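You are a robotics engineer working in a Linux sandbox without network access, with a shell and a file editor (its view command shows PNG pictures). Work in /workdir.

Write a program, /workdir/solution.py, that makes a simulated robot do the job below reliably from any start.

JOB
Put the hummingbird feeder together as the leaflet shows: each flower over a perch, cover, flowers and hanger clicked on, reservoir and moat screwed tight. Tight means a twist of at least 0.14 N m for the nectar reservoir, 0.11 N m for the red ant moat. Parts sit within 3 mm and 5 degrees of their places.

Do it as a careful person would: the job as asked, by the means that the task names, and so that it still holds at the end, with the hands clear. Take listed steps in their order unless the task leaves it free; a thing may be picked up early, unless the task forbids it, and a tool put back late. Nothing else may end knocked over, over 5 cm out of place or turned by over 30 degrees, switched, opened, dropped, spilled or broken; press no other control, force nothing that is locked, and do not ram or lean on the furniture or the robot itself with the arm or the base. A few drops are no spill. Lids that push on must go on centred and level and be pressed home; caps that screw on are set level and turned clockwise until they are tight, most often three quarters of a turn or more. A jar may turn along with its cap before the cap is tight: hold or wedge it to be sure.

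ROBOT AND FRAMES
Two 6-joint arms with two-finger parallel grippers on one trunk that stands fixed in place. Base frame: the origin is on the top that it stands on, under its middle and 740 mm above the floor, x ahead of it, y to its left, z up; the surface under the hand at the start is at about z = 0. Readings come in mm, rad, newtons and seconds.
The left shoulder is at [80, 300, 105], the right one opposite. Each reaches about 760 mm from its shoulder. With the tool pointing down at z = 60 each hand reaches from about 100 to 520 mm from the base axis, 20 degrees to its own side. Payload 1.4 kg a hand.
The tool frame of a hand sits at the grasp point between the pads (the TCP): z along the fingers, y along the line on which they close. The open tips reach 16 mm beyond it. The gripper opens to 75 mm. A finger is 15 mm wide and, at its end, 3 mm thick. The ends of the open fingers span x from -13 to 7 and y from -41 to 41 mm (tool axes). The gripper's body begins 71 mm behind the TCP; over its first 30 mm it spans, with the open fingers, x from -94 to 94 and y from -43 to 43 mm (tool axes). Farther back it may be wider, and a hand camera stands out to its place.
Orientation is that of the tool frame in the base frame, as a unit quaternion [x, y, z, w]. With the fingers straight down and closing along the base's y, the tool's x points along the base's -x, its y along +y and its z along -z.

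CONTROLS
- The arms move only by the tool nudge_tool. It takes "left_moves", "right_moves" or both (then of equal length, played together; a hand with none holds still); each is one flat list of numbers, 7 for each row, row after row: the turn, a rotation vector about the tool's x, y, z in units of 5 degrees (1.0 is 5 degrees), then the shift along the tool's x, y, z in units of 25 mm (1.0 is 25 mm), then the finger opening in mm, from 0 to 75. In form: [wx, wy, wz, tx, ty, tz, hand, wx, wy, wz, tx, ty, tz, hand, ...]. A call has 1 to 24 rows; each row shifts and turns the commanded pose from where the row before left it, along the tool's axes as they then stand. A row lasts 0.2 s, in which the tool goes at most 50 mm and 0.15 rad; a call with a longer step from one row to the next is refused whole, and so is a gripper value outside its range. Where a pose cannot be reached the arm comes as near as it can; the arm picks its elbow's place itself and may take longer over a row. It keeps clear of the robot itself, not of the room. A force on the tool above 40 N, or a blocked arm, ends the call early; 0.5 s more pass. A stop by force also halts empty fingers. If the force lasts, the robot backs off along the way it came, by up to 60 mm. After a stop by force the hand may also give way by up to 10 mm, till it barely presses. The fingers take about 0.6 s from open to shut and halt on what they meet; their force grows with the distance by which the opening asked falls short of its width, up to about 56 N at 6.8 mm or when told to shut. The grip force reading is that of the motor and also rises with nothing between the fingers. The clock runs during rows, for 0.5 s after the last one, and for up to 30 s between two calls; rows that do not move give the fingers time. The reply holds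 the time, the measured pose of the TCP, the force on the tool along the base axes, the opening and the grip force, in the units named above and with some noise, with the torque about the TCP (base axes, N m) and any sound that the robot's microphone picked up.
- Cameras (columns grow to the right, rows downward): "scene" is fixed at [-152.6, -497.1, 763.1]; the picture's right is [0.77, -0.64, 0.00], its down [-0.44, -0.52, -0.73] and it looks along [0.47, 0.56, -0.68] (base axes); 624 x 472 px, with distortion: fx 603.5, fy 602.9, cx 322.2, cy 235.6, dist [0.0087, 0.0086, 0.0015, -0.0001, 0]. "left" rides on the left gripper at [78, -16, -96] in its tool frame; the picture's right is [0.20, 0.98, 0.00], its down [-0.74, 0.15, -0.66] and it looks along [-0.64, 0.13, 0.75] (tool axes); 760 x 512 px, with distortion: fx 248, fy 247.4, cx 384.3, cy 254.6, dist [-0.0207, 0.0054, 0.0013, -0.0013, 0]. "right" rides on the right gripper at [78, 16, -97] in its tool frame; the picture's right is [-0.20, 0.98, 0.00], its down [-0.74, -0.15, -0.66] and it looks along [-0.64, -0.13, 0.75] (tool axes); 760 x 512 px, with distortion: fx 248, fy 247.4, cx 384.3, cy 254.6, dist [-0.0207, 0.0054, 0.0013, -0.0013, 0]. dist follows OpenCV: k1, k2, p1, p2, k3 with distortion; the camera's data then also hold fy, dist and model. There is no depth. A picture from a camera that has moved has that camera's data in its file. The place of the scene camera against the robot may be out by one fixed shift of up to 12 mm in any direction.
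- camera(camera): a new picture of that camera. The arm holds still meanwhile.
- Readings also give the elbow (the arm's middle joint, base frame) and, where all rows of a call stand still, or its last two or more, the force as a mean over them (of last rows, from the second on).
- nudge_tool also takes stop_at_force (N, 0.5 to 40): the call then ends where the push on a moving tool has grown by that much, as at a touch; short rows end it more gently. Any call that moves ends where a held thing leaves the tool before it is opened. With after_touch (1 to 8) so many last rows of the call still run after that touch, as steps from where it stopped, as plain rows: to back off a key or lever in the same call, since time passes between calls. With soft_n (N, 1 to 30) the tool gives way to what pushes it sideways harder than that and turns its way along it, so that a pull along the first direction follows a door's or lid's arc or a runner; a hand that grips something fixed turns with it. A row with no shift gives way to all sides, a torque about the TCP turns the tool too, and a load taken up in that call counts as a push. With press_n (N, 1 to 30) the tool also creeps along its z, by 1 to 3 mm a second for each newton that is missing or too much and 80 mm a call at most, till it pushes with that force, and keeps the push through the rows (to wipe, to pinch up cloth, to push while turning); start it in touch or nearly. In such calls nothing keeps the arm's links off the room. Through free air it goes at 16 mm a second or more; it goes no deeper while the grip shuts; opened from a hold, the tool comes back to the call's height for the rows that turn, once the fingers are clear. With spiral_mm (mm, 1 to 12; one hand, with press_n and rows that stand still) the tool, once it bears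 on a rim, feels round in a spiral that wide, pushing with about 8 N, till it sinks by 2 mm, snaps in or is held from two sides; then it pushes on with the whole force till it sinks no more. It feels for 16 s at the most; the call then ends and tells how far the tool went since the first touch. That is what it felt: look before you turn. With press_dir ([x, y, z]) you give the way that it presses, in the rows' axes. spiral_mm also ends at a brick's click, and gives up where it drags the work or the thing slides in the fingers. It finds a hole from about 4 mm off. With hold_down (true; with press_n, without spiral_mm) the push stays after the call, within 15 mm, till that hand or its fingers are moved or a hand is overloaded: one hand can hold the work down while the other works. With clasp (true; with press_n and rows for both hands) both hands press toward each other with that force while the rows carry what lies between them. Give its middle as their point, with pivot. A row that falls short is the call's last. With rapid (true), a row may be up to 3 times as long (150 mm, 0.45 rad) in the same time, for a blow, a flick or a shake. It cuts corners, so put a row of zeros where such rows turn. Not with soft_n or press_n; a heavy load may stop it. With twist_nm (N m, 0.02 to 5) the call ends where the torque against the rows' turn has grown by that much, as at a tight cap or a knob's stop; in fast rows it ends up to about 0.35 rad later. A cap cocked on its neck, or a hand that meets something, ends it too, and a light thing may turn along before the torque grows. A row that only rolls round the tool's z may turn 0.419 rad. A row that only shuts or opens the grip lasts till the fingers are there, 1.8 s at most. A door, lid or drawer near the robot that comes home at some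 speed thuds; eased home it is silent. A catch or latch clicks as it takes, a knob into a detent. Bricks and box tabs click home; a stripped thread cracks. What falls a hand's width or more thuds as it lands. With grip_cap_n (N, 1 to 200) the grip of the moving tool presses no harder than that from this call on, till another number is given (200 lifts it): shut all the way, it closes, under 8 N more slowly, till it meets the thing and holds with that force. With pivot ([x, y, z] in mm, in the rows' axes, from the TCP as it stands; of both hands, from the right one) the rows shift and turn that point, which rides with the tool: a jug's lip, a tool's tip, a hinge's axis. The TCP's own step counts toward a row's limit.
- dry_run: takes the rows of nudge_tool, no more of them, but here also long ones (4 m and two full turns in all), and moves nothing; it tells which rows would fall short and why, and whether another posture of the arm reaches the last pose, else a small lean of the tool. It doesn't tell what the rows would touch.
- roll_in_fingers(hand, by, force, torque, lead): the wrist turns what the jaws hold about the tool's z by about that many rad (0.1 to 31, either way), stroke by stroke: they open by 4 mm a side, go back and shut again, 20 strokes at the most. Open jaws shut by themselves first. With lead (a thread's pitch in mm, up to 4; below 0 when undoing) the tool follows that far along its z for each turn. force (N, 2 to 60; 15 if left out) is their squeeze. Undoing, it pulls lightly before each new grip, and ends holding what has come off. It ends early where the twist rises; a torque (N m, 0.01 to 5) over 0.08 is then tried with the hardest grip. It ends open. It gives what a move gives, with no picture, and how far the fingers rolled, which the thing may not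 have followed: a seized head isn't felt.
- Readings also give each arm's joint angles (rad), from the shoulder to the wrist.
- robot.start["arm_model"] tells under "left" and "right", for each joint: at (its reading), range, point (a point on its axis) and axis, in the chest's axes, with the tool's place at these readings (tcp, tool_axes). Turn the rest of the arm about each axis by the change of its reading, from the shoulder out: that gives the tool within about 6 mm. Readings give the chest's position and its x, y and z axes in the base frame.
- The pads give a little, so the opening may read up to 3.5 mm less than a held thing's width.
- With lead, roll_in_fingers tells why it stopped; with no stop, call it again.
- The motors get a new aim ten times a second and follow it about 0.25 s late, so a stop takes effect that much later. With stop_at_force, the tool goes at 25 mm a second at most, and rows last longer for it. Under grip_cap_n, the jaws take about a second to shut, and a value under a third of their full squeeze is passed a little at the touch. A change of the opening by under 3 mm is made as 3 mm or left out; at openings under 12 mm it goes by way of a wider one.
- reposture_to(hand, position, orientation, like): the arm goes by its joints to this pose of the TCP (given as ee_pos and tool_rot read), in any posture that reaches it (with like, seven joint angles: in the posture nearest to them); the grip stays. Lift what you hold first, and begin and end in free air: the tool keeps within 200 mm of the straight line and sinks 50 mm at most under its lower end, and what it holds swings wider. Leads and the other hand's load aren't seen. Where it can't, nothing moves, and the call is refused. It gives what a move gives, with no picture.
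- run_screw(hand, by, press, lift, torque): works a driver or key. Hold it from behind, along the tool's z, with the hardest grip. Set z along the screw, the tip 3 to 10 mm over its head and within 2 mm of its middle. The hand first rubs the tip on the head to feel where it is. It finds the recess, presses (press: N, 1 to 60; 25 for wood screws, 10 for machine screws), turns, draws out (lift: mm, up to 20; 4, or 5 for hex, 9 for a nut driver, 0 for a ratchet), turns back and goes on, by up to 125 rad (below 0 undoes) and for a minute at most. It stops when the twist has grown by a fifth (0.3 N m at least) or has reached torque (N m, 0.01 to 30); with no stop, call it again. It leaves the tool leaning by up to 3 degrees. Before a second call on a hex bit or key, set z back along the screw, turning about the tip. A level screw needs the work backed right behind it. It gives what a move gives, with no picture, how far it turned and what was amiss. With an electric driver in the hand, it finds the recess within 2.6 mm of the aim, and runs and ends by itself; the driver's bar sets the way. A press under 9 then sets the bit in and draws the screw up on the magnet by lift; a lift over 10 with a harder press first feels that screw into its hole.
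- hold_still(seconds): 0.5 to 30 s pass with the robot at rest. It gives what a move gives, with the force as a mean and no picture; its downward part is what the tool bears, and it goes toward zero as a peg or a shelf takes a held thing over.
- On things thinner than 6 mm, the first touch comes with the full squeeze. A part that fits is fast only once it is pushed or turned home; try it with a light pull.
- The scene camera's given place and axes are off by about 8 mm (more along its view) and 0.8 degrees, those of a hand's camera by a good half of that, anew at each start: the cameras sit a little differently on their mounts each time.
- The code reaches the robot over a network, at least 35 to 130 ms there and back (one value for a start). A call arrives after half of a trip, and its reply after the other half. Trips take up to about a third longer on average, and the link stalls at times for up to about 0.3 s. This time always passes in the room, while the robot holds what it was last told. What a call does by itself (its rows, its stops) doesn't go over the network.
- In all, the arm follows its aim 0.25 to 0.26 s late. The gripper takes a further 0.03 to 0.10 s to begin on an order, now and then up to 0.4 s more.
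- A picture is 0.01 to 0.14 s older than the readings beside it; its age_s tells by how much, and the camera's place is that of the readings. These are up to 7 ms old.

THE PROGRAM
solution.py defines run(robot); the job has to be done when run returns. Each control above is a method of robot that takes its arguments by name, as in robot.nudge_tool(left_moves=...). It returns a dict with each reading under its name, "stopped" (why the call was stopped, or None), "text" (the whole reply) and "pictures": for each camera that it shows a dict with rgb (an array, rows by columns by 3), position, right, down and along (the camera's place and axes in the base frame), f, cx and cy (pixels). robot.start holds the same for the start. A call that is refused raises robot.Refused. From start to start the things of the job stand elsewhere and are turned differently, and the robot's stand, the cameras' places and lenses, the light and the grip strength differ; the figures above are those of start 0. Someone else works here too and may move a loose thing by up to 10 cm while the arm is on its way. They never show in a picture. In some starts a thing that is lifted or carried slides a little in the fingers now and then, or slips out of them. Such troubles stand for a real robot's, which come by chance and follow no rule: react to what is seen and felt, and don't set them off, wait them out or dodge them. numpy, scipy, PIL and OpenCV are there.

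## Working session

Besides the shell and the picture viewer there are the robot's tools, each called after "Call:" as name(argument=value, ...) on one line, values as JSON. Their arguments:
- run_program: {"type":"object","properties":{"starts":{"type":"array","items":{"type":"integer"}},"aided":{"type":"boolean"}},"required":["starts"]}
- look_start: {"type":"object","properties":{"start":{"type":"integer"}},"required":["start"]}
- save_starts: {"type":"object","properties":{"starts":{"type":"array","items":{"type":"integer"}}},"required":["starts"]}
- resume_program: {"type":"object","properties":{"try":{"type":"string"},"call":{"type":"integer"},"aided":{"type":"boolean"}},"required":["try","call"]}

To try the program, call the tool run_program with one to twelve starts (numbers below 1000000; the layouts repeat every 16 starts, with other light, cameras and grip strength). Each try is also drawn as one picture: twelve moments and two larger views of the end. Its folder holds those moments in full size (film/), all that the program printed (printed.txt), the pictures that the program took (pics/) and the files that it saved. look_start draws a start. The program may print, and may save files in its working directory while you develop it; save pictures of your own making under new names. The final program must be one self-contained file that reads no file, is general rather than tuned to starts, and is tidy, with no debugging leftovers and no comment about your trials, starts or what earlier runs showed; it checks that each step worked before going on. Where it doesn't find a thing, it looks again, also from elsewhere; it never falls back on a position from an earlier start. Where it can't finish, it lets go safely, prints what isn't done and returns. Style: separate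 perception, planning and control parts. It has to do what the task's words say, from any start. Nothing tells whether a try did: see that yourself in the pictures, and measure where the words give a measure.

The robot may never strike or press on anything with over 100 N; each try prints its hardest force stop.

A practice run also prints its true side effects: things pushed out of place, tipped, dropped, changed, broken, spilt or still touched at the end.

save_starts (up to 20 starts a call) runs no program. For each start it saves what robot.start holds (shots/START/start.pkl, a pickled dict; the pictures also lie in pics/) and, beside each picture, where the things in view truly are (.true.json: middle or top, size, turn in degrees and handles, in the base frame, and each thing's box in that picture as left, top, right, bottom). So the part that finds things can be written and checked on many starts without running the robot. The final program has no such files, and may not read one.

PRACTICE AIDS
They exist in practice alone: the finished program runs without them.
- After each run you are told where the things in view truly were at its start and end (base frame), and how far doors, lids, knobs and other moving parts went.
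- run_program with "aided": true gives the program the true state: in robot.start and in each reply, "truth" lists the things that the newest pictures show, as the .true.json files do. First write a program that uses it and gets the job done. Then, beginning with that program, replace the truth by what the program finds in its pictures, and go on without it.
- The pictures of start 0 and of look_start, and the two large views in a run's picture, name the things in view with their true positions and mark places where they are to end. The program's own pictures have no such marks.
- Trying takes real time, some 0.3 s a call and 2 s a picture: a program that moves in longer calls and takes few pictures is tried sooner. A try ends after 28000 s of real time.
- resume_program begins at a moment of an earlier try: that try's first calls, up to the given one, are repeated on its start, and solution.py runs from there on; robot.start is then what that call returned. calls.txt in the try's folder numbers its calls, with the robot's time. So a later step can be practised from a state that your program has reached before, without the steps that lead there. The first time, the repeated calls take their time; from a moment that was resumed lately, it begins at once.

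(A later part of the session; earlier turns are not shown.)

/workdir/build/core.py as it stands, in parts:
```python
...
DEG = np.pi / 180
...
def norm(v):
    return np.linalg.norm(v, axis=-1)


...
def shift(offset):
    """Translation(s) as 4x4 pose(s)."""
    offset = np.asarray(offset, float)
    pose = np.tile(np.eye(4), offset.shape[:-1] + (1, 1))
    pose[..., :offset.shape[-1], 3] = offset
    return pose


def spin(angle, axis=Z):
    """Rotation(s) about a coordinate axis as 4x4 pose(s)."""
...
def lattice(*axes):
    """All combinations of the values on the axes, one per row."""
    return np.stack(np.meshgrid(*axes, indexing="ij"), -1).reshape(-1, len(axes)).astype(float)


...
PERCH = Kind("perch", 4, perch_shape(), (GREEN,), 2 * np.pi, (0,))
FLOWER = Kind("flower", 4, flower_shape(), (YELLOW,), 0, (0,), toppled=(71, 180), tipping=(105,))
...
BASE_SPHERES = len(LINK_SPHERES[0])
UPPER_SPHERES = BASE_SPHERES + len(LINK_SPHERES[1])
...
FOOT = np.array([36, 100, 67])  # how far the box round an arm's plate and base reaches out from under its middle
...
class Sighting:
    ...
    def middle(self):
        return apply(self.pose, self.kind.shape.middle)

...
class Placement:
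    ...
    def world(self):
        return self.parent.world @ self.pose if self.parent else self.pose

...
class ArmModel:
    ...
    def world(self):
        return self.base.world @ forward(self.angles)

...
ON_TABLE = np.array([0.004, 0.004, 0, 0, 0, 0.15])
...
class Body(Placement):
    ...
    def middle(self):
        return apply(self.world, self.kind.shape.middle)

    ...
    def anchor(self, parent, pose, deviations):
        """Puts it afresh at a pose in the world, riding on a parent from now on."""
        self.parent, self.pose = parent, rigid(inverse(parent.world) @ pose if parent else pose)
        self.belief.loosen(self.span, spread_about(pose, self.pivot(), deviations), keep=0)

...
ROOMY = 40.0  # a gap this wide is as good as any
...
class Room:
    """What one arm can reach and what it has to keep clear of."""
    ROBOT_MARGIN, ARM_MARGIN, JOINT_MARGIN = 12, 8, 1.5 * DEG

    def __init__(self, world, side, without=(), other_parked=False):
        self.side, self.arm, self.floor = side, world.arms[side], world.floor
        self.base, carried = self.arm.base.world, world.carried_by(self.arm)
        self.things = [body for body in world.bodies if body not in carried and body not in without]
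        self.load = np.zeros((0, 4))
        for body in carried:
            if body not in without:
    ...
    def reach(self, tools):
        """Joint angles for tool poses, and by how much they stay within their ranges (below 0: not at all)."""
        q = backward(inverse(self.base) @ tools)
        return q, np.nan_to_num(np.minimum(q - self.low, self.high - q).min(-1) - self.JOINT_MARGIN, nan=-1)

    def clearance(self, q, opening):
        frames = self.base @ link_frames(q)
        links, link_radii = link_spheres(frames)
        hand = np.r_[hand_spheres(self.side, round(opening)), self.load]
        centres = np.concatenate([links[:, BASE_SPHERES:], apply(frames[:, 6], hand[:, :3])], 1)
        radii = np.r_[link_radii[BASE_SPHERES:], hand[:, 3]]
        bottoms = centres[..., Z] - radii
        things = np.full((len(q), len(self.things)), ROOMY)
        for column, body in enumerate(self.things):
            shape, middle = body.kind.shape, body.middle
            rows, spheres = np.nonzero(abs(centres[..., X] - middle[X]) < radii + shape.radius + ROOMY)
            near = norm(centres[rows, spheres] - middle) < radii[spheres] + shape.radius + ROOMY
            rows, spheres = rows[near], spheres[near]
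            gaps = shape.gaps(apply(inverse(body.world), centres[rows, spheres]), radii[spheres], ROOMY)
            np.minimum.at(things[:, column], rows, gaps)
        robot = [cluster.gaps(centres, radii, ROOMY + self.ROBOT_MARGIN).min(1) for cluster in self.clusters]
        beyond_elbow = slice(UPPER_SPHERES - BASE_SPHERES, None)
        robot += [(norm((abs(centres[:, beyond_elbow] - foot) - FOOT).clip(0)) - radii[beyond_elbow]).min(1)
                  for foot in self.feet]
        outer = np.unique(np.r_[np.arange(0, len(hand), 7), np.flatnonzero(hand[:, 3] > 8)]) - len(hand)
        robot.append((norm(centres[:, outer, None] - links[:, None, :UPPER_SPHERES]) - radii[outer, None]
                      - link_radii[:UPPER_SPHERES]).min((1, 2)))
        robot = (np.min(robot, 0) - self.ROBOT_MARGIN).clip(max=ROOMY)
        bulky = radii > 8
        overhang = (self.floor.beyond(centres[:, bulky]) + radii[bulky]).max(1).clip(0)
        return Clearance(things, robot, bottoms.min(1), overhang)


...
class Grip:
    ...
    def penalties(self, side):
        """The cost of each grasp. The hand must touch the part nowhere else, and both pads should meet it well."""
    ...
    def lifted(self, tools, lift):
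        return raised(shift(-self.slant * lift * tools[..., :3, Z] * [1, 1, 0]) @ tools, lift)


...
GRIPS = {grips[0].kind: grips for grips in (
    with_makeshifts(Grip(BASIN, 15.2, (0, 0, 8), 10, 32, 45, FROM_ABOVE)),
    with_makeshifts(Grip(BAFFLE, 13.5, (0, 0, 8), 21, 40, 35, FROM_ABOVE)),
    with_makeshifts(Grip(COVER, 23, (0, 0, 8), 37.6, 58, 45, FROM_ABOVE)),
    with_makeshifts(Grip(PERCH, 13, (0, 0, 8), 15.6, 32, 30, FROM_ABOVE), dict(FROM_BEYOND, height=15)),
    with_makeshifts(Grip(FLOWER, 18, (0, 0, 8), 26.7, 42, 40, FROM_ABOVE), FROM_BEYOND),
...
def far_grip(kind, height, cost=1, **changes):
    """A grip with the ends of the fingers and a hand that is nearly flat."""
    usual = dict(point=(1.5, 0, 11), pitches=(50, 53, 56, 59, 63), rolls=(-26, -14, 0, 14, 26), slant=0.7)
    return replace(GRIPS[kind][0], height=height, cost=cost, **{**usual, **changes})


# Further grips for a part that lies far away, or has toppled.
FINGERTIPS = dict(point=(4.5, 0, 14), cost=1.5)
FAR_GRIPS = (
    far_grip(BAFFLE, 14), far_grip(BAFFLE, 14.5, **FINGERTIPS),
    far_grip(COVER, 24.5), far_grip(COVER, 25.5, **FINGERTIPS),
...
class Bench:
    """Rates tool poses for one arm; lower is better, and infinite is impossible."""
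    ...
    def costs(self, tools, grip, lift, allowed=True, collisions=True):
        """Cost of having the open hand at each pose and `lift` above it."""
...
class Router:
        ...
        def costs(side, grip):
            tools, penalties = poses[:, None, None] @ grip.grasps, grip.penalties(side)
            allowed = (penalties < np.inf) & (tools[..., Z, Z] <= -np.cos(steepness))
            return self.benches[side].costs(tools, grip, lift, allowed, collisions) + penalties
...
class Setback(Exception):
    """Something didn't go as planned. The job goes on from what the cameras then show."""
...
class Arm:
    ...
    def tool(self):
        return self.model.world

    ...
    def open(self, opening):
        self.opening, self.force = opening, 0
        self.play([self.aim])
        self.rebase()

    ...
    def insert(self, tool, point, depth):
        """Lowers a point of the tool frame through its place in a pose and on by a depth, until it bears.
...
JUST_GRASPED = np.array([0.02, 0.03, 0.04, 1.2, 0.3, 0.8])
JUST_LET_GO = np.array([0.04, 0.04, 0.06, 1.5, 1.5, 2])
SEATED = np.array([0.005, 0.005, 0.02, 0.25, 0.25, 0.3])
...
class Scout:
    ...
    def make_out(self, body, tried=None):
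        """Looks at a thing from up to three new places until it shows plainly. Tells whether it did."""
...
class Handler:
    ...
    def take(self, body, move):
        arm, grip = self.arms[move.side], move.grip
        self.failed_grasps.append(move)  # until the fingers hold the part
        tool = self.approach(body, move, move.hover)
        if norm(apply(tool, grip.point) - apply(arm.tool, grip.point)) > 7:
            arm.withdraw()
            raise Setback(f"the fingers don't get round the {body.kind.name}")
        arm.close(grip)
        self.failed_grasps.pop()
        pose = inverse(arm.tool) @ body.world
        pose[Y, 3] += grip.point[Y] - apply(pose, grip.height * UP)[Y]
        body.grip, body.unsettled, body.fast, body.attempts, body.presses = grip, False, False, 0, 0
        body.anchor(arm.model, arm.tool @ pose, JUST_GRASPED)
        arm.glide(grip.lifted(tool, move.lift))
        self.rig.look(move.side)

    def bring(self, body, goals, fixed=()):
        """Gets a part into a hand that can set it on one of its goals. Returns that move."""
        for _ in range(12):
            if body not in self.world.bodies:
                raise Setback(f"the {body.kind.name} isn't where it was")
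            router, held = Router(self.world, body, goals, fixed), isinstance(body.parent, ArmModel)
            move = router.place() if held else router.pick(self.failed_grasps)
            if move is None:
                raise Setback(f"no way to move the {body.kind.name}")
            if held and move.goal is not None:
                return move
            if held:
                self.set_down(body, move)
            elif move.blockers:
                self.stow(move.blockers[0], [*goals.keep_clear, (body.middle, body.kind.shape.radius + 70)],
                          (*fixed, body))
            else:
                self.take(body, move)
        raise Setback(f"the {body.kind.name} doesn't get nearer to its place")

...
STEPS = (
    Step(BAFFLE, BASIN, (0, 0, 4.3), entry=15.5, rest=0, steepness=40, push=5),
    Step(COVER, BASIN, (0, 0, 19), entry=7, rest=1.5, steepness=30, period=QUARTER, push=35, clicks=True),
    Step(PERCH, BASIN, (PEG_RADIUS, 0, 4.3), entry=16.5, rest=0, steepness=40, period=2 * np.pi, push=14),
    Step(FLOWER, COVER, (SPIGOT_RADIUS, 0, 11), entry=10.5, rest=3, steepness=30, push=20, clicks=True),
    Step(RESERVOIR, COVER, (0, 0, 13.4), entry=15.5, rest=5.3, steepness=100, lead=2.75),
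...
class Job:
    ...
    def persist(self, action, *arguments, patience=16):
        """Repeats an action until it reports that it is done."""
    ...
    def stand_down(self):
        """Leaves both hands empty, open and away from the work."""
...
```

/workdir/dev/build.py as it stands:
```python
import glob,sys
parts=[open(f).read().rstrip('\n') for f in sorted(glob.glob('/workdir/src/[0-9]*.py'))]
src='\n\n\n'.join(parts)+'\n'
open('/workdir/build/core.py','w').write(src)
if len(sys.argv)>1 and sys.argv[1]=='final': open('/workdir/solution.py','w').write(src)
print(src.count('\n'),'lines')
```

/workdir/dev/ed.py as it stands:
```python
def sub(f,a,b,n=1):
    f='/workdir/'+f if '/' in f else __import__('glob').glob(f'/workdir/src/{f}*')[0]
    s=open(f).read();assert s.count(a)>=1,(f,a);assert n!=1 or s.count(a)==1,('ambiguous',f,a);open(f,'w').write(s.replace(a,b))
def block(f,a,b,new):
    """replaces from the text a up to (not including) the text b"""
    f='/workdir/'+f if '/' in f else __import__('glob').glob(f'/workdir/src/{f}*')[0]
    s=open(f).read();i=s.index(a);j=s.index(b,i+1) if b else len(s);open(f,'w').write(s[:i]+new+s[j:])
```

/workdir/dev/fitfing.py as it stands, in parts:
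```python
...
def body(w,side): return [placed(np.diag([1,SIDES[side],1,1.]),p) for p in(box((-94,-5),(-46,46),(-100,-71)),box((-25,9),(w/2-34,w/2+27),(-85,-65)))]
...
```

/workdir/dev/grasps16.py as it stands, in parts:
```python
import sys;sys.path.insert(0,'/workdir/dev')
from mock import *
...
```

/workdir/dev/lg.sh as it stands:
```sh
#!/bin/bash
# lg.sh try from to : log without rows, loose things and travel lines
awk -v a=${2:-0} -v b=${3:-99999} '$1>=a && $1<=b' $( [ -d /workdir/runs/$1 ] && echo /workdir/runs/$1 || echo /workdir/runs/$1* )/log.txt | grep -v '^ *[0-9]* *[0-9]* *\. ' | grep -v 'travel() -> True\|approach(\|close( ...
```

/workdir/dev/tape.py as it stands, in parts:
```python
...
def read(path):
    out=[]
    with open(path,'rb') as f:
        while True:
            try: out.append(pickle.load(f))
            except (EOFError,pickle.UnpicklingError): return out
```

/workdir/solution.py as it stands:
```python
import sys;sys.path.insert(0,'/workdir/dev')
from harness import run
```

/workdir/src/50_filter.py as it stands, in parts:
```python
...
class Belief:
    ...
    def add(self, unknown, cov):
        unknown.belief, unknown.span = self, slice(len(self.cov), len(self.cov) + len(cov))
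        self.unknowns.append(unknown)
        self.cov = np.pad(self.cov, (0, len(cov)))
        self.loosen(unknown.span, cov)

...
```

```bash
cd /workdir && sed -n 1,111p src/20_shapes.py; grep -n "fallen\|\.height" src/*.py
```

```text
# ======================================================================================
# Models: the parts and the other things on the table
# ======================================================================================

QUARTER = np.pi / 2
PEG_RADIUS, SPIGOT_RADIUS, COVER_DECK = 84.0, 48.8, 10.6


@dataclass(frozen=True, eq=False)
class Kind:
    """A kind of thing. Its z axis points up in the finished feeder, from its foot."""
    name: str
    count: int
    shape: Shape
    colours: tuple  # from the foot up, changing at the heights in `bands`
    period: float   # the turn about z that leaves it looking the same; 0 if it is round
    tilts: tuple    # turns about x at which it rests on a table, the usual one first
    bands: tuple = ()
    toppled: tuple = ()  # further tilts at which it may come to lie after a fall
    tipping: tuple = ()  # tilts at which it can be let go, so that it falls over to the nearest of those

    def colour_at(self, points):
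        return np.array(self.colours)[np.searchsorted(self.bands, points[:, Z])]

    @lru_cache(maxsize=None)
    def lying(self, tilt):
        """Its pose on the table at a tilt, with its middle over the origin."""
        pose = spin(tilt * DEG, X) @ shift(-self.shape.middle)
        return raised(pose, -apply(pose, self.shape.vertices)[:, Z].min())

    def rests(self, fallen=False):
        return [self.lying(tilt) for tilt in self.tilts + self.toppled * fallen]

    def period_at(self, rest):
        """The turn about the vertical that leaves it looking the same in that resting pose."""
        return self.period if abs(rest[Z, Z]) > 0.999 else 2 * np.pi


def fourfold(*pieces):
    return [placed(spin(k * QUARTER), piece) for k in range(4) for piece in pieces]


def basin_shape():
    return Shape([lathe([(67.5, 0), (67.6, 25.5), (64, 25.5), (63.8, 4)], 64), lathe([(5, 4), (5, 19.2)], 16)]
                 + fourfold(box((65, 92.5), (-8.7, 8.7), (0, 3.5)),
                            box((PEG_RADIUS - 3.4, PEG_RADIUS + 3.4), (-3.4, 3.4), (3.5, 20.2))))


def baffle_shape():
    return Shape([lathe([(38.2, 0), (38.2, 1.7), (11, 1.7), (11, 17.3), (5.3, 17.3), (5.3, 1)], 40)])


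def cover_shape():
    spigot = lathe([(3.7, COVER_DECK), (3.7, 20.4), (3, 21.6), (1.7, 21.6), (1.7, 21.7)], 12)
    return Shape([lathe([(70.7, 0), (71.4, COVER_DECK), (18.9, COVER_DECK), (18.9, 28.7), (14.2, 28.7), (14.2, 1)], 64)]
                 + fourfold(placed(shift([SPIGOT_RADIUS]), spigot)))


def perch_shape():
    wall = circle(24)
    hole = 3.7 * wall / abs(wall).max(1)[:, None]
    bar = lathe([(1.4, -21.4), (2.45, -20.3), (2.8, -18.8), (2.8, 18.8), (2.45, 20.3), (1.4, 21.4)], 12)
    return Shape([loft([level(7.95 * wall, 0), level(7.95 * wall, 19), level(hole, 19), level(hole, 1)]),
                  placed(raised(spin(QUARTER, Y), 3.6), lathe([(3, 6), (3, 31.7)], 12)),
                  placed(shift([31.7, 0, 3.1]) @ spin(QUARTER, X), bar)], grain=1)


def flower_shape():
    return Shape([lathe([(8.9, 0), (8.9, 14.3), (13.45, 14.3), (13.65, 21.8), (3.8, 21.8), (3.8, 21.9)], 24)], grain=1)


def reservoir_shape():
    return Shape([lathe([(13.85, 0), (13.85, 17), (18, 17.5), (18.2, 21.5), (28.85, 45.9), (28.85, 121.2),
                         (24.5, 127.7), (18.8, 132.9), (18.8, 134.5), (3.5, 134.7), (3.5, 147.9)], 32)])


def moat_shape():
    return Shape([lathe([(24.5, 0), (24.6, 26.1), (21.4, 26.1), (21.4, 4.4), (9.2, 4.4), (9.2, 28), (3.85, 28),
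                         (3.85, 39.1)], 32)])


def hanger_shape():
    arc = np.linspace(-0.72, 3.57, 18)
    hook = np.vstack([[0, 19], [0, 25.7], [0.8, 28.5], np.c_[13.9 * np.cos(arc), 45.9 + 13.9 * np.sin(arc)]])
    return Shape([lathe([(14.6, 0), (14.6, 2.9), (8.55, 2.9), (8.55, 18.2), (6.75, 19.9)], 24), wire(hook, 2.25)],
                 grain=1)


def leaflet_shape():
    return Shape([placed(spin(LEAFLET_LEAN, Y), box((0, 3), (-210, 210), (1.5, LEAFLET_LENGTH))),
                  box((4, 193), (-210, 210), (0, 2))], grain=6)


LEAFLET_LEAN, LEAFLET_LENGTH = 30 * DEG, 306
RED, PINK, YELLOW, GREEN, WHITE, BLACK, TAN, CREAM = range(8)

BASIN = Kind("basin", 1, basin_shape(), (RED,), QUARTER, (0,))
BAFFLE = Kind("baffle", 1, baffle_shape(), (WHITE,), 0, (0,))
COVER = Kind("cover", 1, cover_shape(), (RED,), QUARTER, (0,))
PERCH = Kind("perch", 4, perch_shape(), (GREEN,), 2 * np.pi, (0,))
FLOWER = Kind("flower", 4, flower_shape(), (YELLOW,), 0, (0,), toppled=(71, 180), tipping=(105,))
RESERVOIR = Kind("reservoir", 1, reservoir_shape(), (RED, PINK, RED), 0, (90,), bands=(18.5, 132.5))
MOAT = Kind("moat", 1, moat_shape(), (RED,), 0, (0,))
HANGER = Kind("hanger", 1, hanger_shape(), (BLACK,), 2 * np.pi, (101, -101))
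BLOCK = Kind("drying block", 1, Shape([box((-40, 40), (-40, 40), (0, 6.9)),
                                       lathe([(30, 6.9), (30, 26), (14.8, 26), (14.8, 6.9)], 32)]),
             (TAN,), QUARTER, (0,))
LEAFLET = Kind("leaflet", 1, leaflet_shape(), (CREAM,), 2 * np.pi, (0,))

PARTS = (BASIN, BAFFLE, COVER, PERCH, FLOWER, RESERVOIR, MOAT, HANGER)
SMALL_THINGS = PARTS + (BLOCK,)
src/20_shapes.py:31:    def rests(self, fallen=False):
src/20_shapes.py:32:        return [self.lying(tilt) for tilt in self.tilts + self.toppled * fallen]
src/45_search.py:181:def find_things(view, kinds, ignored, fallen=(), floor=0):
src/45_search.py:185:                 for rest in kind.rests(kind in fallen)
src/55_world.py:96:        self.fallen = set()  # the kinds of which one was lost or missed, and may have toppled
src/55_world.py:128:            self.fallen.add(body.kind)
src/55_world.py:366:        """Sightings on the table, and of small parts that may have fallen onto the cover. The best come first."""
src/55_world.py:367:        sightings = find_things(view, kinds, ignored, self.fallen)
src/55_world.py:370:            sightings += [sighting for sighting in find_things(view, kinds & self.fallen & {PERCH, FLOWER, HANGER},
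src/55_world.py:371:                                                               ignored, self.fallen, deck[Z])
src/65_grasps.py:28:        return (raised(spin(self.lean * DEG, X), self.height) @ tool_down(BEARINGS[:, None], pitch) @ spin(roll)
src/65_grasps.py:122:def fallen_over(kind, pose):
src/65_grasps.py:264:        if body.kind in world.fallen or not (body.parent or within_reach(body.middle, 520)):
src/65_grasps.py:296:        tilts = kind.tilts + (kind.toppled + kind.tipping) * (kind in self.world.fallen)
src/65_grasps.py:331:        tips = apply(pose, usual.height * UP)[Z] + usual.point[Z] - 16
src/70_control.py:252:            self.world.fallen.add(grip.kind)
src/80_task.py:154:        pose[Y, 3] += grip.point[Y] - apply(pose, grip.height * UP)[Y]
src/80_task.py:191:        body.anchor(None, fallen_over(body.kind, pose), ON_TABLE + GLIDE)
src/80_task.py:488:            self.world.fallen.add(body.kind)
```

```bash
cd /workdir && cat > /tmp/t.py <<'E'
import sys;sys.path.insert(0,'/workdir/dev')
from grasps16 import *
import core
rng=np.random.default_rng(0)
U=GRIPS[PERCH][0]
extra={
 'cur':GRIPS[PERCH],
 'rolls':(replace(U,height=15,point=(0,0,11),pitches=(-50,-46,-42,-37,-33,-28,-23,-15),rolls=(-26,-14,0,14,26)),),
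 'tips':(replace(U,height=16,point=(0,0,13),pitches=(-55,-50,-46,-42,-37,-33,-28,-23,-15),rolls=(-26,-14,0,14,26)),),
 'tips0':(replace(U,height=16,point=(0,0,13),pitches=(-55,-50,-46,-42,-37,-33,-28,-23,-15)),),
 'fwd':(replace(U,height=15,point=(0,0,11),pitches=(-10,0,10,20,28,36,43,49),rolls=(-26,-14,14,26)),),
}
for k,at in ((12,(142,-346)),):
    w=world(k);b=min(w.bodies,key=lambda b:norm(b.middle[:2]-at));P=b.world.copy();print(P[:3,3])
    R={d:[] for d in extra}
    for i in range(40):
        b.anchor(None,shift(np.r_[rng.normal(0,7,2),0])@P@spin(rng.normal(0,.05)),ON_TABLE)
        for d in R:
            n=0
            for side in ('right',):
                B=Bench(w,side,b);c=[B.costs(b.world@g.grasps,g,34,g.penalties(side)<np.inf)+g.penalties(side) for g in extra[d]]
                n+=sum(int((x<np.inf).sum()) for x in c)
            R[d].append(n)
    for d in R: print(k,d,R[d])
    b.anchor(None,P,ON_TABLE);B=Bench(w,'right',b)
    for d in ('cur','rolls','tips'):
      for g in extra[d]:
        T=b.world@g.grasps;c=B.costs(T,g,34,g.penalties('right')<np.inf)+g.penalties('right');at=lattice(g.pitches,g.rolls)
        for i,j in sorted(np.argwhere(c<np.inf).tolist(),key=lambda ij:c[ij[0],ij[1]])[:7]:
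            q,sp=B.room.reach(np.stack([T[i,j],g.lifted(T[i,j],34)]));cl=B.room.clearance(q,32)
            print(d,i*15,at[j],round(c[i,j],1),(q[0]/DEG).round(),(sp/DEG).round(),cl.robot.round())
E
python3 /tmp/t.py
```

```text
[ 138.56 -333.15    0.  ]
12 cur [5, 5, 15, 0, 0, 2, 7, 14, 12, 1, 1, 10, 1, 15, 14, 3, 16, 0, 0, 9, 1, 2, 16, 0, 12, 0, 5, 2, 0, 13, 4, 1, 6, 0, 2, 0, 0, 5, 11, 10]
12 rolls [32, 32, 61, 10, 0, 21, 37, 63, 53, 17, 15, 42, 20, 73, 59, 21, 70, 13, 8, 48, 24, 23, 63, 0, 54, 6, 26, 23, 10, 67, 23, 19, 38, 5, 30, 9, 0, 31, 48, 43]
12 tips [39, 40, 67, 17, 0, 26, 45, 77, 60, 24, 21, 51, 27, 89, 69, 26, 83, 19, 14, 63, 33, 26, 74, 1, 66, 15, 30, 27, 13, 78, 26, 24, 45, 11, 37, 18, 0, 41, 63, 50]
12 tips0 [6, 5, 12, 1, 0, 2, 8, 12, 10, 1, 1, 10, 2, 16, 13, 3, 15, 1, 0, 11, 2, 2, 13, 0, 11, 0, 4, 3, 0, 11, 4, 1, 6, 0, 2, 1, 0, 5, 11, 9]
12 fwd [0, 0, 2, 0, 0, 0, 0, 2, 0, 0, 0, 0, 0, 3, 0, 0, 2, 0, 0, 1, 0, 0, 0, 0, 2, 0, 0, 0, 0, 2, 0, 0, 0, 0, 0, 0, 0, 0, 1, 0]
cur 15 [-30.   0.] 2.7 [-45.   5. 139.  66.  -7.  13.] [21. 12.] [4. 6.]
cur 15 [-28.   0.] 3.0 [-45.   2. 139.  66.  -7.  13.] [20. 11.] [3. 7.]
cur 15 [-33.   0.] 3.5 [-46.   8. 137.  68.  -8.  12.] [19. 10.] [6. 8.]
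cur 15 [-37.   0.] 4.2 [-46.  12. 135.  69.  -8.  11.] [17.  9.] [9. 9.]
rolls 90 [-33. -26.] 1.2 [  5.   6. 138.  69.   5. -34.] [18.  9.] [14.  6.]
rolls 30 [-28.  14.] 1.8 [-39.   3. 138.  67.  -3.  19.] [19. 10.] [11. 11.]
rolls 30 [-28.  26.] 1.9 [-41.   2. 138.  68.  -2.  29.] [19. 10.] [10.  9.]
rolls 45 [-28.  26.] 2.0 [-32.   3. 137.  68.   1.  24.] [19. 10.] [11. 11.]
rolls 15 [-28.   0.] 2.0 [-45.   2. 139.  66.  -7.  13.] [20. 11.] [3. 7.]
rolls 60 [-28.  26.] 2.1 [-24.   4. 137.  67.   4.  18.] [19. 10.] [5. 9.]
rolls 45 [-23.  26.] 2.1 [-33.  -3. 139.  66.   1.  24.] [20. 11.] [ 8. 11.]
tips 90 [-33. -26.] 1.2 [  6.   6. 138.  69.   5. -34.] [17.  8.] [15.  6.]
tips 90 [-37. -26.] 1.4 [  6.  10. 136.  71.   5. -33.] [16.  7.] [15. 10.]
tips 30 [-28.  14.] 1.7 [-39.   3. 137.  68.  -3.  19.] [19. 10.] [12. 12.]
tips 30 [-28.  26.] 1.8 [-41.   2. 138.  68.  -2.  29.] [18.  9.] [11.  9.]
tips 60 [-28.  26.] 1.8 [-24.   3. 136.  68.   4.  18.] [18.  9.] [ 7. 10.]
tips 45 [-28.  26.] 1.8 [-32.   3. 137.  68.   1.  24.] [18.  9.] [12. 12.]
tips 45 [-23.  26.] 1.9 [-33.  -3. 139.  67.   1.  24.] [20. 10.] [10. 11.]
```

```bash
cd /workdir && python3 - <<'E'
import sys;sys.path.insert(0,'/workdir/dev')
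from ed import *
sub('60','''        beyond_elbow = slice(UPPER_SPHERES - BASE_SPHERES, None)
        robot += [(norm((abs(centres[:, beyond_elbow] - foot) - FOOT).clip(0)) - radii[beyond_elbow]).min(1)
                  for foot in self.feet]
''','')
sub('60','''        robot = (np.min(robot, 0) - self.ROBOT_MARGIN).clip(max=ROOMY)
''','''        past_elbow = slice(UPPER_SPHERES - BASE_SPHERES, None)
        feet = [(norm((abs(centres[:, past_elbow] - foot) - FOOT).clip(0)) - radii[past_elbow]).min(1)
                for foot in self.feet]
        robot = np.minimum(np.min(robot, 0) - self.ROBOT_MARGIN, np.min(feet, 0) - self.FOOT_MARGIN).clip(max=ROOMY)
''')
sub('60','ROBOT_MARGIN, ARM_MARGIN, JOINT_MARGIN = 12, 8, 1.5 * DEG','ROBOT_MARGIN, FOOT_MARGIN, ARM_MARGIN, JOINT_MARGIN = 12, 7, 8, 1.5 * DEG')
sub('65','''# Further grips for a part that lies far away, or has toppled.
FINGERTIPS = dict(point=(4.5, 0, 14), cost=1.5)
FAR_GRIPS = (
''','''# Further grips for a part that lies far away, has toppled, or can't be taken otherwise.
FINGERTIPS = dict(point=(4.5, 0, 14), cost=1.5)
ASKEW = dict(point=(0, 0, 12), pitches=(-46, -42, -37, -33, -28, -23), rolls=(-26, -14, 14, 26), slant=0, cost=3)
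FAR_GRIPS = (
    far_grip(PERCH, 15.5, **ASKEW), far_grip(FLOWER, 18, **ASKEW),
''')
sub('80','''            if move is None:
                raise Setback(f"no way to move the {body.kind.name}")
''','''            if move is None:
                self.world.fallen.add(body.kind)
                if not held:
                    self.scout.make_out(body)
                raise Setback(f"no way to move the {body.kind.name}")
''')
sub('80','''        body.anchor(arm.model, arm.tool @ pose, JUST_GRASPED)
''','''        body.anchor(arm.model, arm.tool @ pose, JUST_GRASPED + abs(tool[Z, Y]) * SKEWED)
''')
sub('80','''JUST_LET_GO =''','''SKEWED = np.array([0.5, 0.2, 0.5, 0, 0, 0])  # more of that if the fingers close along a slope
JUST_LET_GO =''')
E
python3 dev/build.py; sed -n 1,110p src/50_filter.py; bash dev/lg.sh 083_start124 195 232 | cut -c1-150; ls runs/083_start124/ck | sort -n | tr '\n' ' '
```

```text
3194 lines
# ======================================================================================
# Perception: the filter that holds the places of arms, cameras and things together
# ======================================================================================


def variances(*deviations):
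    return np.diag(np.concatenate([np.atleast_1d(values) for values in deviations]).astype(float) ** 2)


def spread_about(pose, pivot, deviations):
    """Covariance of a pose's own twist, from deviations about and along the axes of a pivot frame."""
    carry = adjoint(inverse(pose) @ pivot)
    return carry @ variances(deviations) @ carry.T


class Belief:
    """The joint uncertainty of all unknowns: a Kalman filter on small corrections."""

    def __init__(self):
        self.unknowns, self.cov = [], np.zeros((0, 0))

    def add(self, unknown, cov):
        unknown.belief, unknown.span = self, slice(len(self.cov), len(self.cov) + len(cov))
        self.unknowns.append(unknown)
        self.cov = np.pad(self.cov, (0, len(cov)))
        self.loosen(unknown.span, cov)

    def loosen(self, span, cov, keep=1.0):
        self.cov[span] *= keep
        self.cov[:, span] *= keep
        self.cov[span, span] += cov

    def fuse(self, measure):
        """Takes in a measurement: a function that gives its whitened rows and its misfit."""
        total = np.zeros(len(self.cov))
        for _ in range(3):
            rows, misfit = measure()
            gain = np.linalg.solve(rows @ self.cov @ rows.T + np.eye(len(rows)), rows @ self.cov).T
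            step = gain @ (misfit + rows @ total) - total
            total += step
            for unknown in self.unknowns:
                unknown.correct(step[unknown.span])
        kept = np.eye(len(self.cov)) - gain @ rows
        self.cov = kept @ self.cov @ kept.T + gain @ gain.T


def surprise(cov, misfit):
    """Negative log-likelihood of a misfit, but for a constant."""
    return 0.5 * (misfit @ np.linalg.solve(cov, misfit) + np.linalg.slogdet(cov)[1])


class Placement:
    """An uncertain pose, in the world or riding on a parent."""

    def __init__(self, belief, pose, cov, parent=None):
        self.pose, self.parent = pose, parent
        belief.add(self, cov)

    @property
    def world(self):
        return self.parent.world @ self.pose if self.parent else self.pose

    def correct(self, step):
        self.pose = rigid(self.pose @ from_twist(step))

    def jacobian(self):
        """Its own twist for each correction of the unknowns."""
        rows = np.zeros((6, len(self.belief.cov)))
        rows[:, self.span] = np.eye(6)
        return rows + adjoint(inverse(self.pose)) @ self.parent.jacobian() if self.parent else rows

    def seen_from(self, other):
        """Its pose relative to another placement, and the jacobian of that."""
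        pose = inverse(other.world) @ self.world
        return pose, self.jacobian() - adjoint(inverse(pose)) @ other.jacobian()


class Size:
    """By how much the things of a kind look larger than their model, and so nearer than they are."""

    def __init__(self, belief, kind):
        self.excess = 0.0
        belief.add(self, variances(0.002 + 0.15 / kind.shape.radius))

    def correct(self, step):
        self.excess += step[0]


class ArmModel:
    """Turns motor readings into the true place of an arm. Like a placement, it stands for the tool."""
    SLOP = np.array([0.06, 0.06, 0.08, 0.15, 0.15, 0.15]) * DEG

    def __init__(self, belief, side, start):
        self.side, self.motors, self.width = side, read_joints(side, start), start[side + "_grip_width"]
        self.base = Placement(belief, nominal_base(side), variances([0.8 * DEG] * 3, [7, 7, 5]))
        self.offsets, self.slop = np.zeros(6), np.zeros(6)
        self.compliance = np.array([0.05, 0.05, 0.15, 0.6, 1.2, 1.2]) * DEG
        belief.add(self, variances(np.array([1.5, 1.5, 1.5, 2.5, 2.5, 3.5]) * DEG,
                                   np.array([0, 0.06, 0.15, 0.4, 0.6, 0]) * DEG, self.SLOP))
        self.slop_span = slice(self.span.stop - 6, self.span.stop)

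    def correct(self, step):
        self.offsets, self.compliance, self.slop = (self.offsets, self.compliance, self.slop) + step.reshape(3, 6)

    def move_to(self, motors):
        """What the model leaves unexplained changes as the joints move."""
        keep = np.exp(-norm(motors - self.motors) / 0.6)
        self.belief.loosen(self.slop_span, variances(self.SLOP) * (1 - keep ** 2), keep)
        self.motors, self.slop = motors, self.slop * keep

197 insert(16.50) -> -0.57 
197 press(perch perch@[251 53 14])
205 LOOK right perF~[0.2 -0.7 1.3] 
205 == CK a perch
205 examine(perch perch@[249 54 14]) -> True 
205 == CK a perch
205 pick() -> [right tilt30 at[143 -342 20] c6.2 b[] gNone] 
209 LOOK right 
214 LOOK right perH[1.1 -0.6 0.3]
214 set_down(perch@[147 -352 41] [right tilt31 at[241 165 20] c2.8 b[] gNone])
217 LOOK right perH[-0.3 -0.2 -0.8]
225 LOOK right 
225 pick() -> [left tilt0 at[238 166 21] c0.6 b[] gNone] 
228 LOOK left 
232 LOOK left perH[-0 0.2 -0.1]
232 put_on(perch perch@[250 159 41] [left tilt1 at[258 -74 26] c0.7 b[] g0])
0_0.0.pkl 27_103.0.pkl 33_124.4.pkl 51_150.6.pkl 79_207.2.pkl 111_267.2.pkl 146_338.3.pkl 175_392.5.pkl 205_449.9.pkl 253_552.6.pkl 281_607.5.pkl 304_645.1.pkl 329_687.1.pkl 353_726.0.pkl 380_774.9.pkl 472_1003.1.pkl 496_1049.6.pkl 612_1326.7.pkl 616_1337.5.pkl 622_1363.0.pkl 669_1472.3.pkl 687_1508.4.pkl 689_1512.4.pkl 691_1520.1.pkl 693_1527.6.pkl 
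```

```bash
cd /workdir && cat > dev/exp_askew.py <<'E'
import core
orig=core.Bench.costs
def costs(self,tools,grip,lift,allowed=True,collisions=True):
    c=orig(self,tools,grip,lift,allowed,collisions)
    if grip not in core.FAR_GRIPS: c[norm(tools[...,:2,3]-[143,-342])<40]=np.inf
    return c
core.Bench.costs=costs
job.persist(job.advance,STEPS[2])
job.stand_down()
E
echo '{"setbacks":8,"exp":"exp_askew.py"}' > dev/limit.json; echo '{"try":"083_start124","call":205}' > dev/resume.json
```

```text
(no output)
```

Call:
resume_program(try="083_start124", call=205, aided=true)

```text
start 124: the program ran to its end; ended at 576 s after 53 calls; force stops 0; side effects: none; picture: runs/084_start124/film.png
truly, at the start (base frame, mm): feeder basin middle [425.0, -122.0, 13.0], turned -86.0 degrees; white baffle ring middle [173.0, 80.0, 9.0], turned -18.0 degrees; green perch middle [182.0, -45.0, 10.0], turned 74.0 degrees; green perch middle [225.0, 292.0, 10.0], turned -60.0 degrees; green perch middle [142.0, -346.0, 10.0], turned -75.0 degrees; green perch middle [342.0, -545.0, 10.0], turned 38.0 degrees; feeder cover middle [403.0, 150.0, 15.0], turned -58.0 degrees; yellow flower port middle [299.0, -223.0, 11.0], turned -8.0 degrees; yellow flower port middle [272.0, -332.0, 11.0], turned -93.0 degrees; yellow flower port middle [241.0, -255.0, 11.0], turned -164.0 degrees; yellow flower port middle [208.0, -360.0, 11.0], turned -136.0 degrees; nectar reservoir middle [415.0, -357.0, 29.0], turned -115.0 degrees; red ant moat middle [601.0, -412.0, 20.0], turned 47.0 degrees; hanger middle [244.0, -150.0, 8.0], turned 7.0 degrees; drying block middle [394.0, -274.0, 13.0], turned -116.0 degrees; leaflet middle [664.0, -130.0, 133.0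], turned -90.0 degrees
truly, at the end (base frame, mm): feeder basin middle [314.0, -12.0, 13.0], turned -91.0 degrees; white baffle ring middle [314.0, -12.0, 13.0], turned 145.0 degrees; green perch middle [382.0, -81.0, 14.0], turned -46.0 degrees; green perch middle [384.0, 56.0, 14.0], turned 44.0 degrees; green perch middle [244.0, -80.0, 14.0], turned -135.0 degrees; green perch middle [245.0, 58.0, 14.0], turned 135.0 degrees; feeder cover middle [314.0, -12.0, 34.0], turned -91.0 degrees; yellow flower port middle [299.0, -223.0, 11.0], turned -8.0 degrees; yellow flower port middle [272.0, -332.0, 11.0], turned -93.0 degrees; yellow flower port middle [241.0, -255.0, 11.0], turned -164.0 degrees; yellow flower port middle [208.0, -360.0, 11.0], turned -136.0 degrees; nectar reservoir middle [415.0, -357.0, 29.0], turned -115.0 degrees; red ant moat middle [601.0, -412.0, 20.0], turned 47.0 degrees; hanger middle [244.0, -150.0, 8.0], turned 7.0 degrees; drying block middle [394.0, -274.0, 13.0], turned -116.0 degrees; leaflet middle [664.0, -130.0, 133.0], turned -90.0 degrees

calls 258 pics 11 clock 576 real 100 cpu 32
```

```bash
cd /workdir; cat dev/limit.json; awk '$1<=226' runs/084_start124/log.txt | cut -c1-190; ls runs/084_start124/pics | tr '\n' ' '
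```

```text
{"setbacks":8,"exp":"exp_askew.py"}
 205    450 == CK a perch
 205    450 pick() -> [right tilt28 at[ 146. -342.   26.] c10.1 b[] gNone] 6.2s
 205    450 take(perch@[ 145. -351.    9.] [right tilt28 at[ 146. -342.   26.] c10.1 b[] gNone])
 205    450  approach(perch@[ 145. -351.    9.] [right tilt28 at[ 146. -342.   26.] c10.1 b[] gNone])
 206    462      . r 22r F[3.4 2.4 0.4] Tz0.01 w31.7 z132.0
 207    467      . r 22r F[ 1.8 -1.3  0.3] Tz0.03 w31.7 z59.3
 207    467   travel() -> True 0.5s
 208    467   LOOK right 0.6s flo6 flo6 flo6 res6 dry5 han5 per5
 209    468     . r 3r F[-0.7  0.9 -0.7] Tz0.00 w31.7 z59.7
 210    470     . r 6r F[0.  0.1 1.2] Tz-0.02 w31.7 z28.1
 211    472     . r 3r F[-2.   1.9 -0.1] Tz0.02 w31.7 z26.2
 212    473     . r 3r F[0.9 0.3 0.3] Tz0.01 w14.9 z26.3
 212    473  close() ->  0.0s
 213    475    . r 6r F[-0.6  0.5 -1.1] Tz0.03 w14.9 z58.5
 214    475  LOOK right 0.5s flo6 flo6 flo6 flo6 res6 dry6 han5 perH[ 0.2 -1.4 -0.4]
 214    475 place() -> [right tilt31 at[149. -53.  25.] c2.4 b[] gNone] 2.0s
 214    475 set_down(perch@[ 146. -351.   42.] [right tilt31 at[149. -53.  25.] c2.4 b[] gNone])
 215    483     . r 16r F[ 1.6  0.5 -0.1] Tz0.02 w14.9 z60.3
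 215    483  travel() -> True 1.4s
 216    483  LOOK right 0.7s perF covF perF basF[ 3.4 -3.4 -0.2] perH[ 0.1 -1. -0.8]
 217    485    . r 6r F[-0.1  0.1  0.8] Tz0.06 w14.9 z30.4
 218    487    . r 4r F[0.4 1.3 0.1] Tz-0.03 w14.9 z26.4
 219    488    . r 4r F[-1.  -2.   4.2] Tz-0.03 w14.9 z24.3
 220    490    . r 4r F[ 0.5  0.3 -1.1] Tz-0.02 w14.9 z25.0
 220    490  let_go(32)
 221    491     . r 3r F[ 0.3 -0.2 -0.4] Tz0.00 w31.7 z25.3
 222    493     . r 8r F[-0.7 -0.1 -1.2] Tz-0.01 w31.7 z70.4
 223    493   LOOK right 0.6s perF covF perF per6
 223    493 pick() -> [left tilt0 at[142. -48.  21.] c0.6 b[] gNone] 0.6s
 223    493 take(perch@[149. -59.  10.] [left tilt0 at[142. -48.  21.] c0.6 b[] gNone])
 223    493  approach(perch@[149. -59.  10.] [left tilt0 at[142. -48.  21.] c0.6 b[] gNone])
 224    500      . r 18r F[0.6 0.1 0.6] Tz-0.01 w31.7 z185.1
 224    500   travel() -> True 1.5s
 225    506      . l 18r F[-0.6  2.6 -0.8] Tz0.00 w31.7 z56.5
 225    506   travel() -> True 1.9s
 226    506   LOOK left 0.8s flo7 flo6 perF perF covF lea perF han6 basF[ 3.8 -4.1 -0.2] per6
241_right.json 241_right.png 245_right.json 245_right.png 251_right.json 251_right.png 253_right.json 253_right.png 261_right.json 261_right.png 264_left.json 264_left.png 271_left.json 271_left.png 273_left.json 273_left.png 275_right.json 275_right.png 277_left.json 277_left.png 278_right.json 278_right.png 295_left.json 295_left.png 
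```

```bash
cd /workdir && echo '{"setbacks":8}' > dev/limit.json && python3 dev/build.py final && awk 'length>120' solution.py; wc solution.py; head -24 solution.py; grep -n -i "open(\|pickle\|import \|truth\|start [0-9]\|trial\|TODO\|debug\|print(" solution.py | cut -c1-150; python3 - <<'E'
import ast,collections,re
src=open('/workdir/solution.py').read();tree=ast.parse(src)
words=collections.Counter(re.findall(r'[A-Za-z_]\w*',src))
names=set()
for n in ast.walk(tree):
    if isinstance(n,(ast.FunctionDef,ast.ClassDef)): names.add(n.name)
    elif isinstance(n,ast.Name) and isinstance(n.ctx,ast.Store): names.add(n.id)
    elif isinstance(n,ast.Attribute) and isinstance(n.ctx,ast.Store): names.add(n.attr)
    elif isinstance(n,ast.alias): names.add(n.asname or n.name)
print('used once:',[n for n in names if words[n]<2])
E
grep -n "#" solution.py | grep -v "====" | cut -c1-150 | head -90
```

```text
3194 lines
  3194  18949 163522 solution.py
"""Assemble the hummingbird feeder with two arms.

Parts of the program, in this order:
  models      geometry, the shapes of the parts, the kinematics of the arms
  perception  colour search, edge fitting, and a filter that keeps parts and arms calibrated
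  planning    collision checks, grasps and regrasps, paths, viewpoints, the work spot
  control     joint-space motion, gripping, lowering, pressing, turning
  task        the steps of the leaflet, each with its check and its recovery

Lengths are in mm, forces in N, torques in N m, angles in rad unless a name says degrees.
"""
from dataclasses import dataclass, replace
from functools import cached_property, lru_cache, partial

import cv2
import numpy as np
from scipy.sparse.csgraph import dijkstra
from scipy.spatial import ConvexHull, cKDTree
from scipy.spatial.distance import cdist
from scipy.spatial.transform import Rotation


# ======================================================================================
# Models: geometry
12:from dataclasses import dataclass, replace
13:from functools import cached_property, lru_cache, partial
15:import cv2
16:import numpy as np
17:from scipy.sparse.csgraph import dijkstra
18:from scipy.spatial import ConvexHull, cKDTree
19:from scipy.spatial.distance import cdist
20:from scipy.spatial.transform import Rotation
2517:    def open(self, opening):
2706:        arm.open(opening)
2870:            print("The feeder is put together.")
2873:            print(f"Giving up: {reason}. Not done: {', '.join(left) or 'the last check'}.")
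2884:                print(f"Trying again: {setback}.")
2904:                print(f"Trying again: {setback}.")
2905:        print("The hands couldn't be cleared.")
3168:            arm.open(grip.opening)
used once: ['__getitem__', '__len__']
24:# Models: geometry
236:# Models: the parts and the other things on the table
249:    colours: tuple  # from the foot up, changing at the heights in `bands`
250:    period: float   # the turn about z that leaves it looking the same; 0 if it is round
251:    tilts: tuple    # turns about x at which it rests on a table, the usual one first
253:    toppled: tuple = ()  # further tilts at which it may come to lie after a fall
254:    tipping: tuple = ()  # tilts at which it can be let go, so that it falls over to the nearest of those
349:# Models: the arms
359:STRAIGHTEST = 35 * DEG  # with the elbow any straighter, the arm no longer follows its aim well
360:LOCKED = 81 * DEG       # with the wrist bent farther to the side, two of its axes are nearly in line
427:# Cross-sections of a finger from its root to its tip: z and x of its front and of its back,
428:# then how far its inner front, outer front and outer back edges lie outside the pad.
470:FOOT = np.array([36, 100, 67])  # how far the box round an arm's plate and base reaches out from under its middle
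494:# Perception: pictures and outlines
627:    steps[..., 0] *= np.clip(38 / (colours[..., 0].max(1, keepdims=True) + 1), 1, 2.5)  # dark on dark
654:# Perception: finding things by colour and silhouette
658:# The leaflet's red drawings: place across and up its face, and half their width and height.
878:# Points on a spigot's outline: how far across the line of sight, how far along it, and how high on the cover.
929:# Perception: the filter that holds the places of arms, cameras and things together
1066:SUPPORTED, CONVINCING = 0.62, 0.7  # shares of a silhouette that lie on edges
1067:# Colours in Lab, for the step to expect across an edge.
1082:    rows: np.ndarray      # whitened weights on the stacked twists of the poses
1083:    offsets: np.ndarray   # what is left of the whitened misfit at these poses
1084:    support: np.ndarray   # for each solid, the share of its silhouette that lies on edges
1085:    detail: np.ndarray    # the same for all its edges, inner ones included
1086:    extent: np.ndarray    # the number of points on its silhouette
1156:# Perception: the world as the cameras show it
1170:        self.confirmed = False       # a hand camera has matched its outline
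1172:        self.seen = False            # its outline matched in the newest picture
1173:        self.absent = False          # its colour was not where it should have shown in the newest picture
1174:        self.unsettled = False       # let go on the feeder and not yet measured there
1175:        self.fast = False            # clicked on, pushed home or screwed tight
1176:        self.grip = None             # with which it was last taken
1177:        self.attempts = 0            # to put it on, since then
1178:        self.presses = 0             # how often it was pressed since then
1248:        self.feeder = None   # the basin, once it stands at the work spot
1249:        self.decoys = []     # things that were sighted but didn't bear a close look
1250:        self.fallen = set()  # the kinds of which one was lost or missed, and may have toppled
1335:    # Measurements
1411:    # Following known things
1517:    # Finding things anew
1624:# Planning: clearance, paths and viewpoints
1627:ROOMY = 40.0  # a gap this wide is as good as any
1628:JOINT_REACH = np.array([400, 400, 330, 240, 190, 100])  # how far the hand moves for a radian of each joint
1657:    overhang: np.ndarray  # how far the arm stands out of the space that is known to have no walls
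1830:# Planning: grasps, regrasps and the work spot
1841:    height: float        # where on the part's axis the pads close
1842:    point: tuple         # the same point in the tool frame
1846:    pitches: tuple       # degrees between the tool and the part's axis
1847:    rolls: tuple = (0,)  # degrees about the tool's z
1849:    slant: float = 0     # how far the hand draws back for each millimetre that it lifts
1850:    lean: float = 0      # for a stretch that is round about another axis: degrees between the two
1883:FROM_BEYOND = dict(pitches=(-37, -33, -28, -23), point=(0, 0, 11))  # for a part that lies close to the arm's base
1912:# Further grips for a part that lies far away, has toppled, or can't be taken otherwise.
1929:# The grips for screwing or pressing a part that stands on the feeder.
2067:    lift: float = 35               # the height from which it is lowered there
2068:    steepness: float = np.pi       # the most that the tool may lean there
2069:    keep_clear: tuple = ()         # circles (centre, radius) in which it is not put down on the way
2264:# Control
2270:STIFFNESS = np.array([350, 350, 350, 11, 11, 11])                # of the motors, in N m a radian
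2271:TOUCH = 5                                                        # an upward push beyond what friction feigns, in N
2272:STRETCHED = 65 * DEG                                             # with a straighter elbow, yielding moves stray
2273:SNAP, POP = "snap", "pop"                                        # the sounds of a part clicking on and coming off
2299:    rows[1:-1, 3:] += 0.75 * np.gradient(rows, axis=0)[1:-1, 3:]  # the wrist lags behind the other joints
2308:        self.sounds = set()  # heard and not yet dealt with
2331:        self.aim = self.model.motors  # the motor angles that it was last told
2333:        self.force = 0                # with which it bears down
2354:    # Rows
2402:    # Moves in free air
2429:        for attempt in range(4):  # each search draws other waypoints
2501:    # The fingers
2522:    # Moves in touch
2601:# The task: looking, handling parts, and the steps of the leaflet
2604:# Postures for a first look round: the arm's turn inward, the hand's reach and height, its pitch and its turn inward.
2608:SKEWED = np.array([0.5, 0.2, 0.5, 0, 0, 0])  # more of that if the fingers close along a slope
2611:SNUG_TWIST, TIGHT_TWIST = 0.22, 0.3  # as read at the wrist, friction included
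2746:        self.failed_grasps.append(move)  # until the fingers hold the part
2810:    seat: tuple           # where its foot ends in the host's frame; four of a kind sit a quarter turn apart
2811:    entry: float          # the height over the seat at which it meets its host
2812:    rest: float           # the height at which it rests until it is pressed or screwed down
2813:    steepness: float      # the most that the tool may lean as it is put on, in degrees
2814:    period: float = 0     # the turn that is as good as none; 0 if any turn will do
2815:    push: float = 0       # how hard it is pressed at the first try
2817:    lead: float = 0       # the pitch of its thread
2846:MISHAPS = (Setback, ArithmeticError, LookupError, ValueError)  # odd pictures or readings can upset the numerics
2925:    # The steps
```

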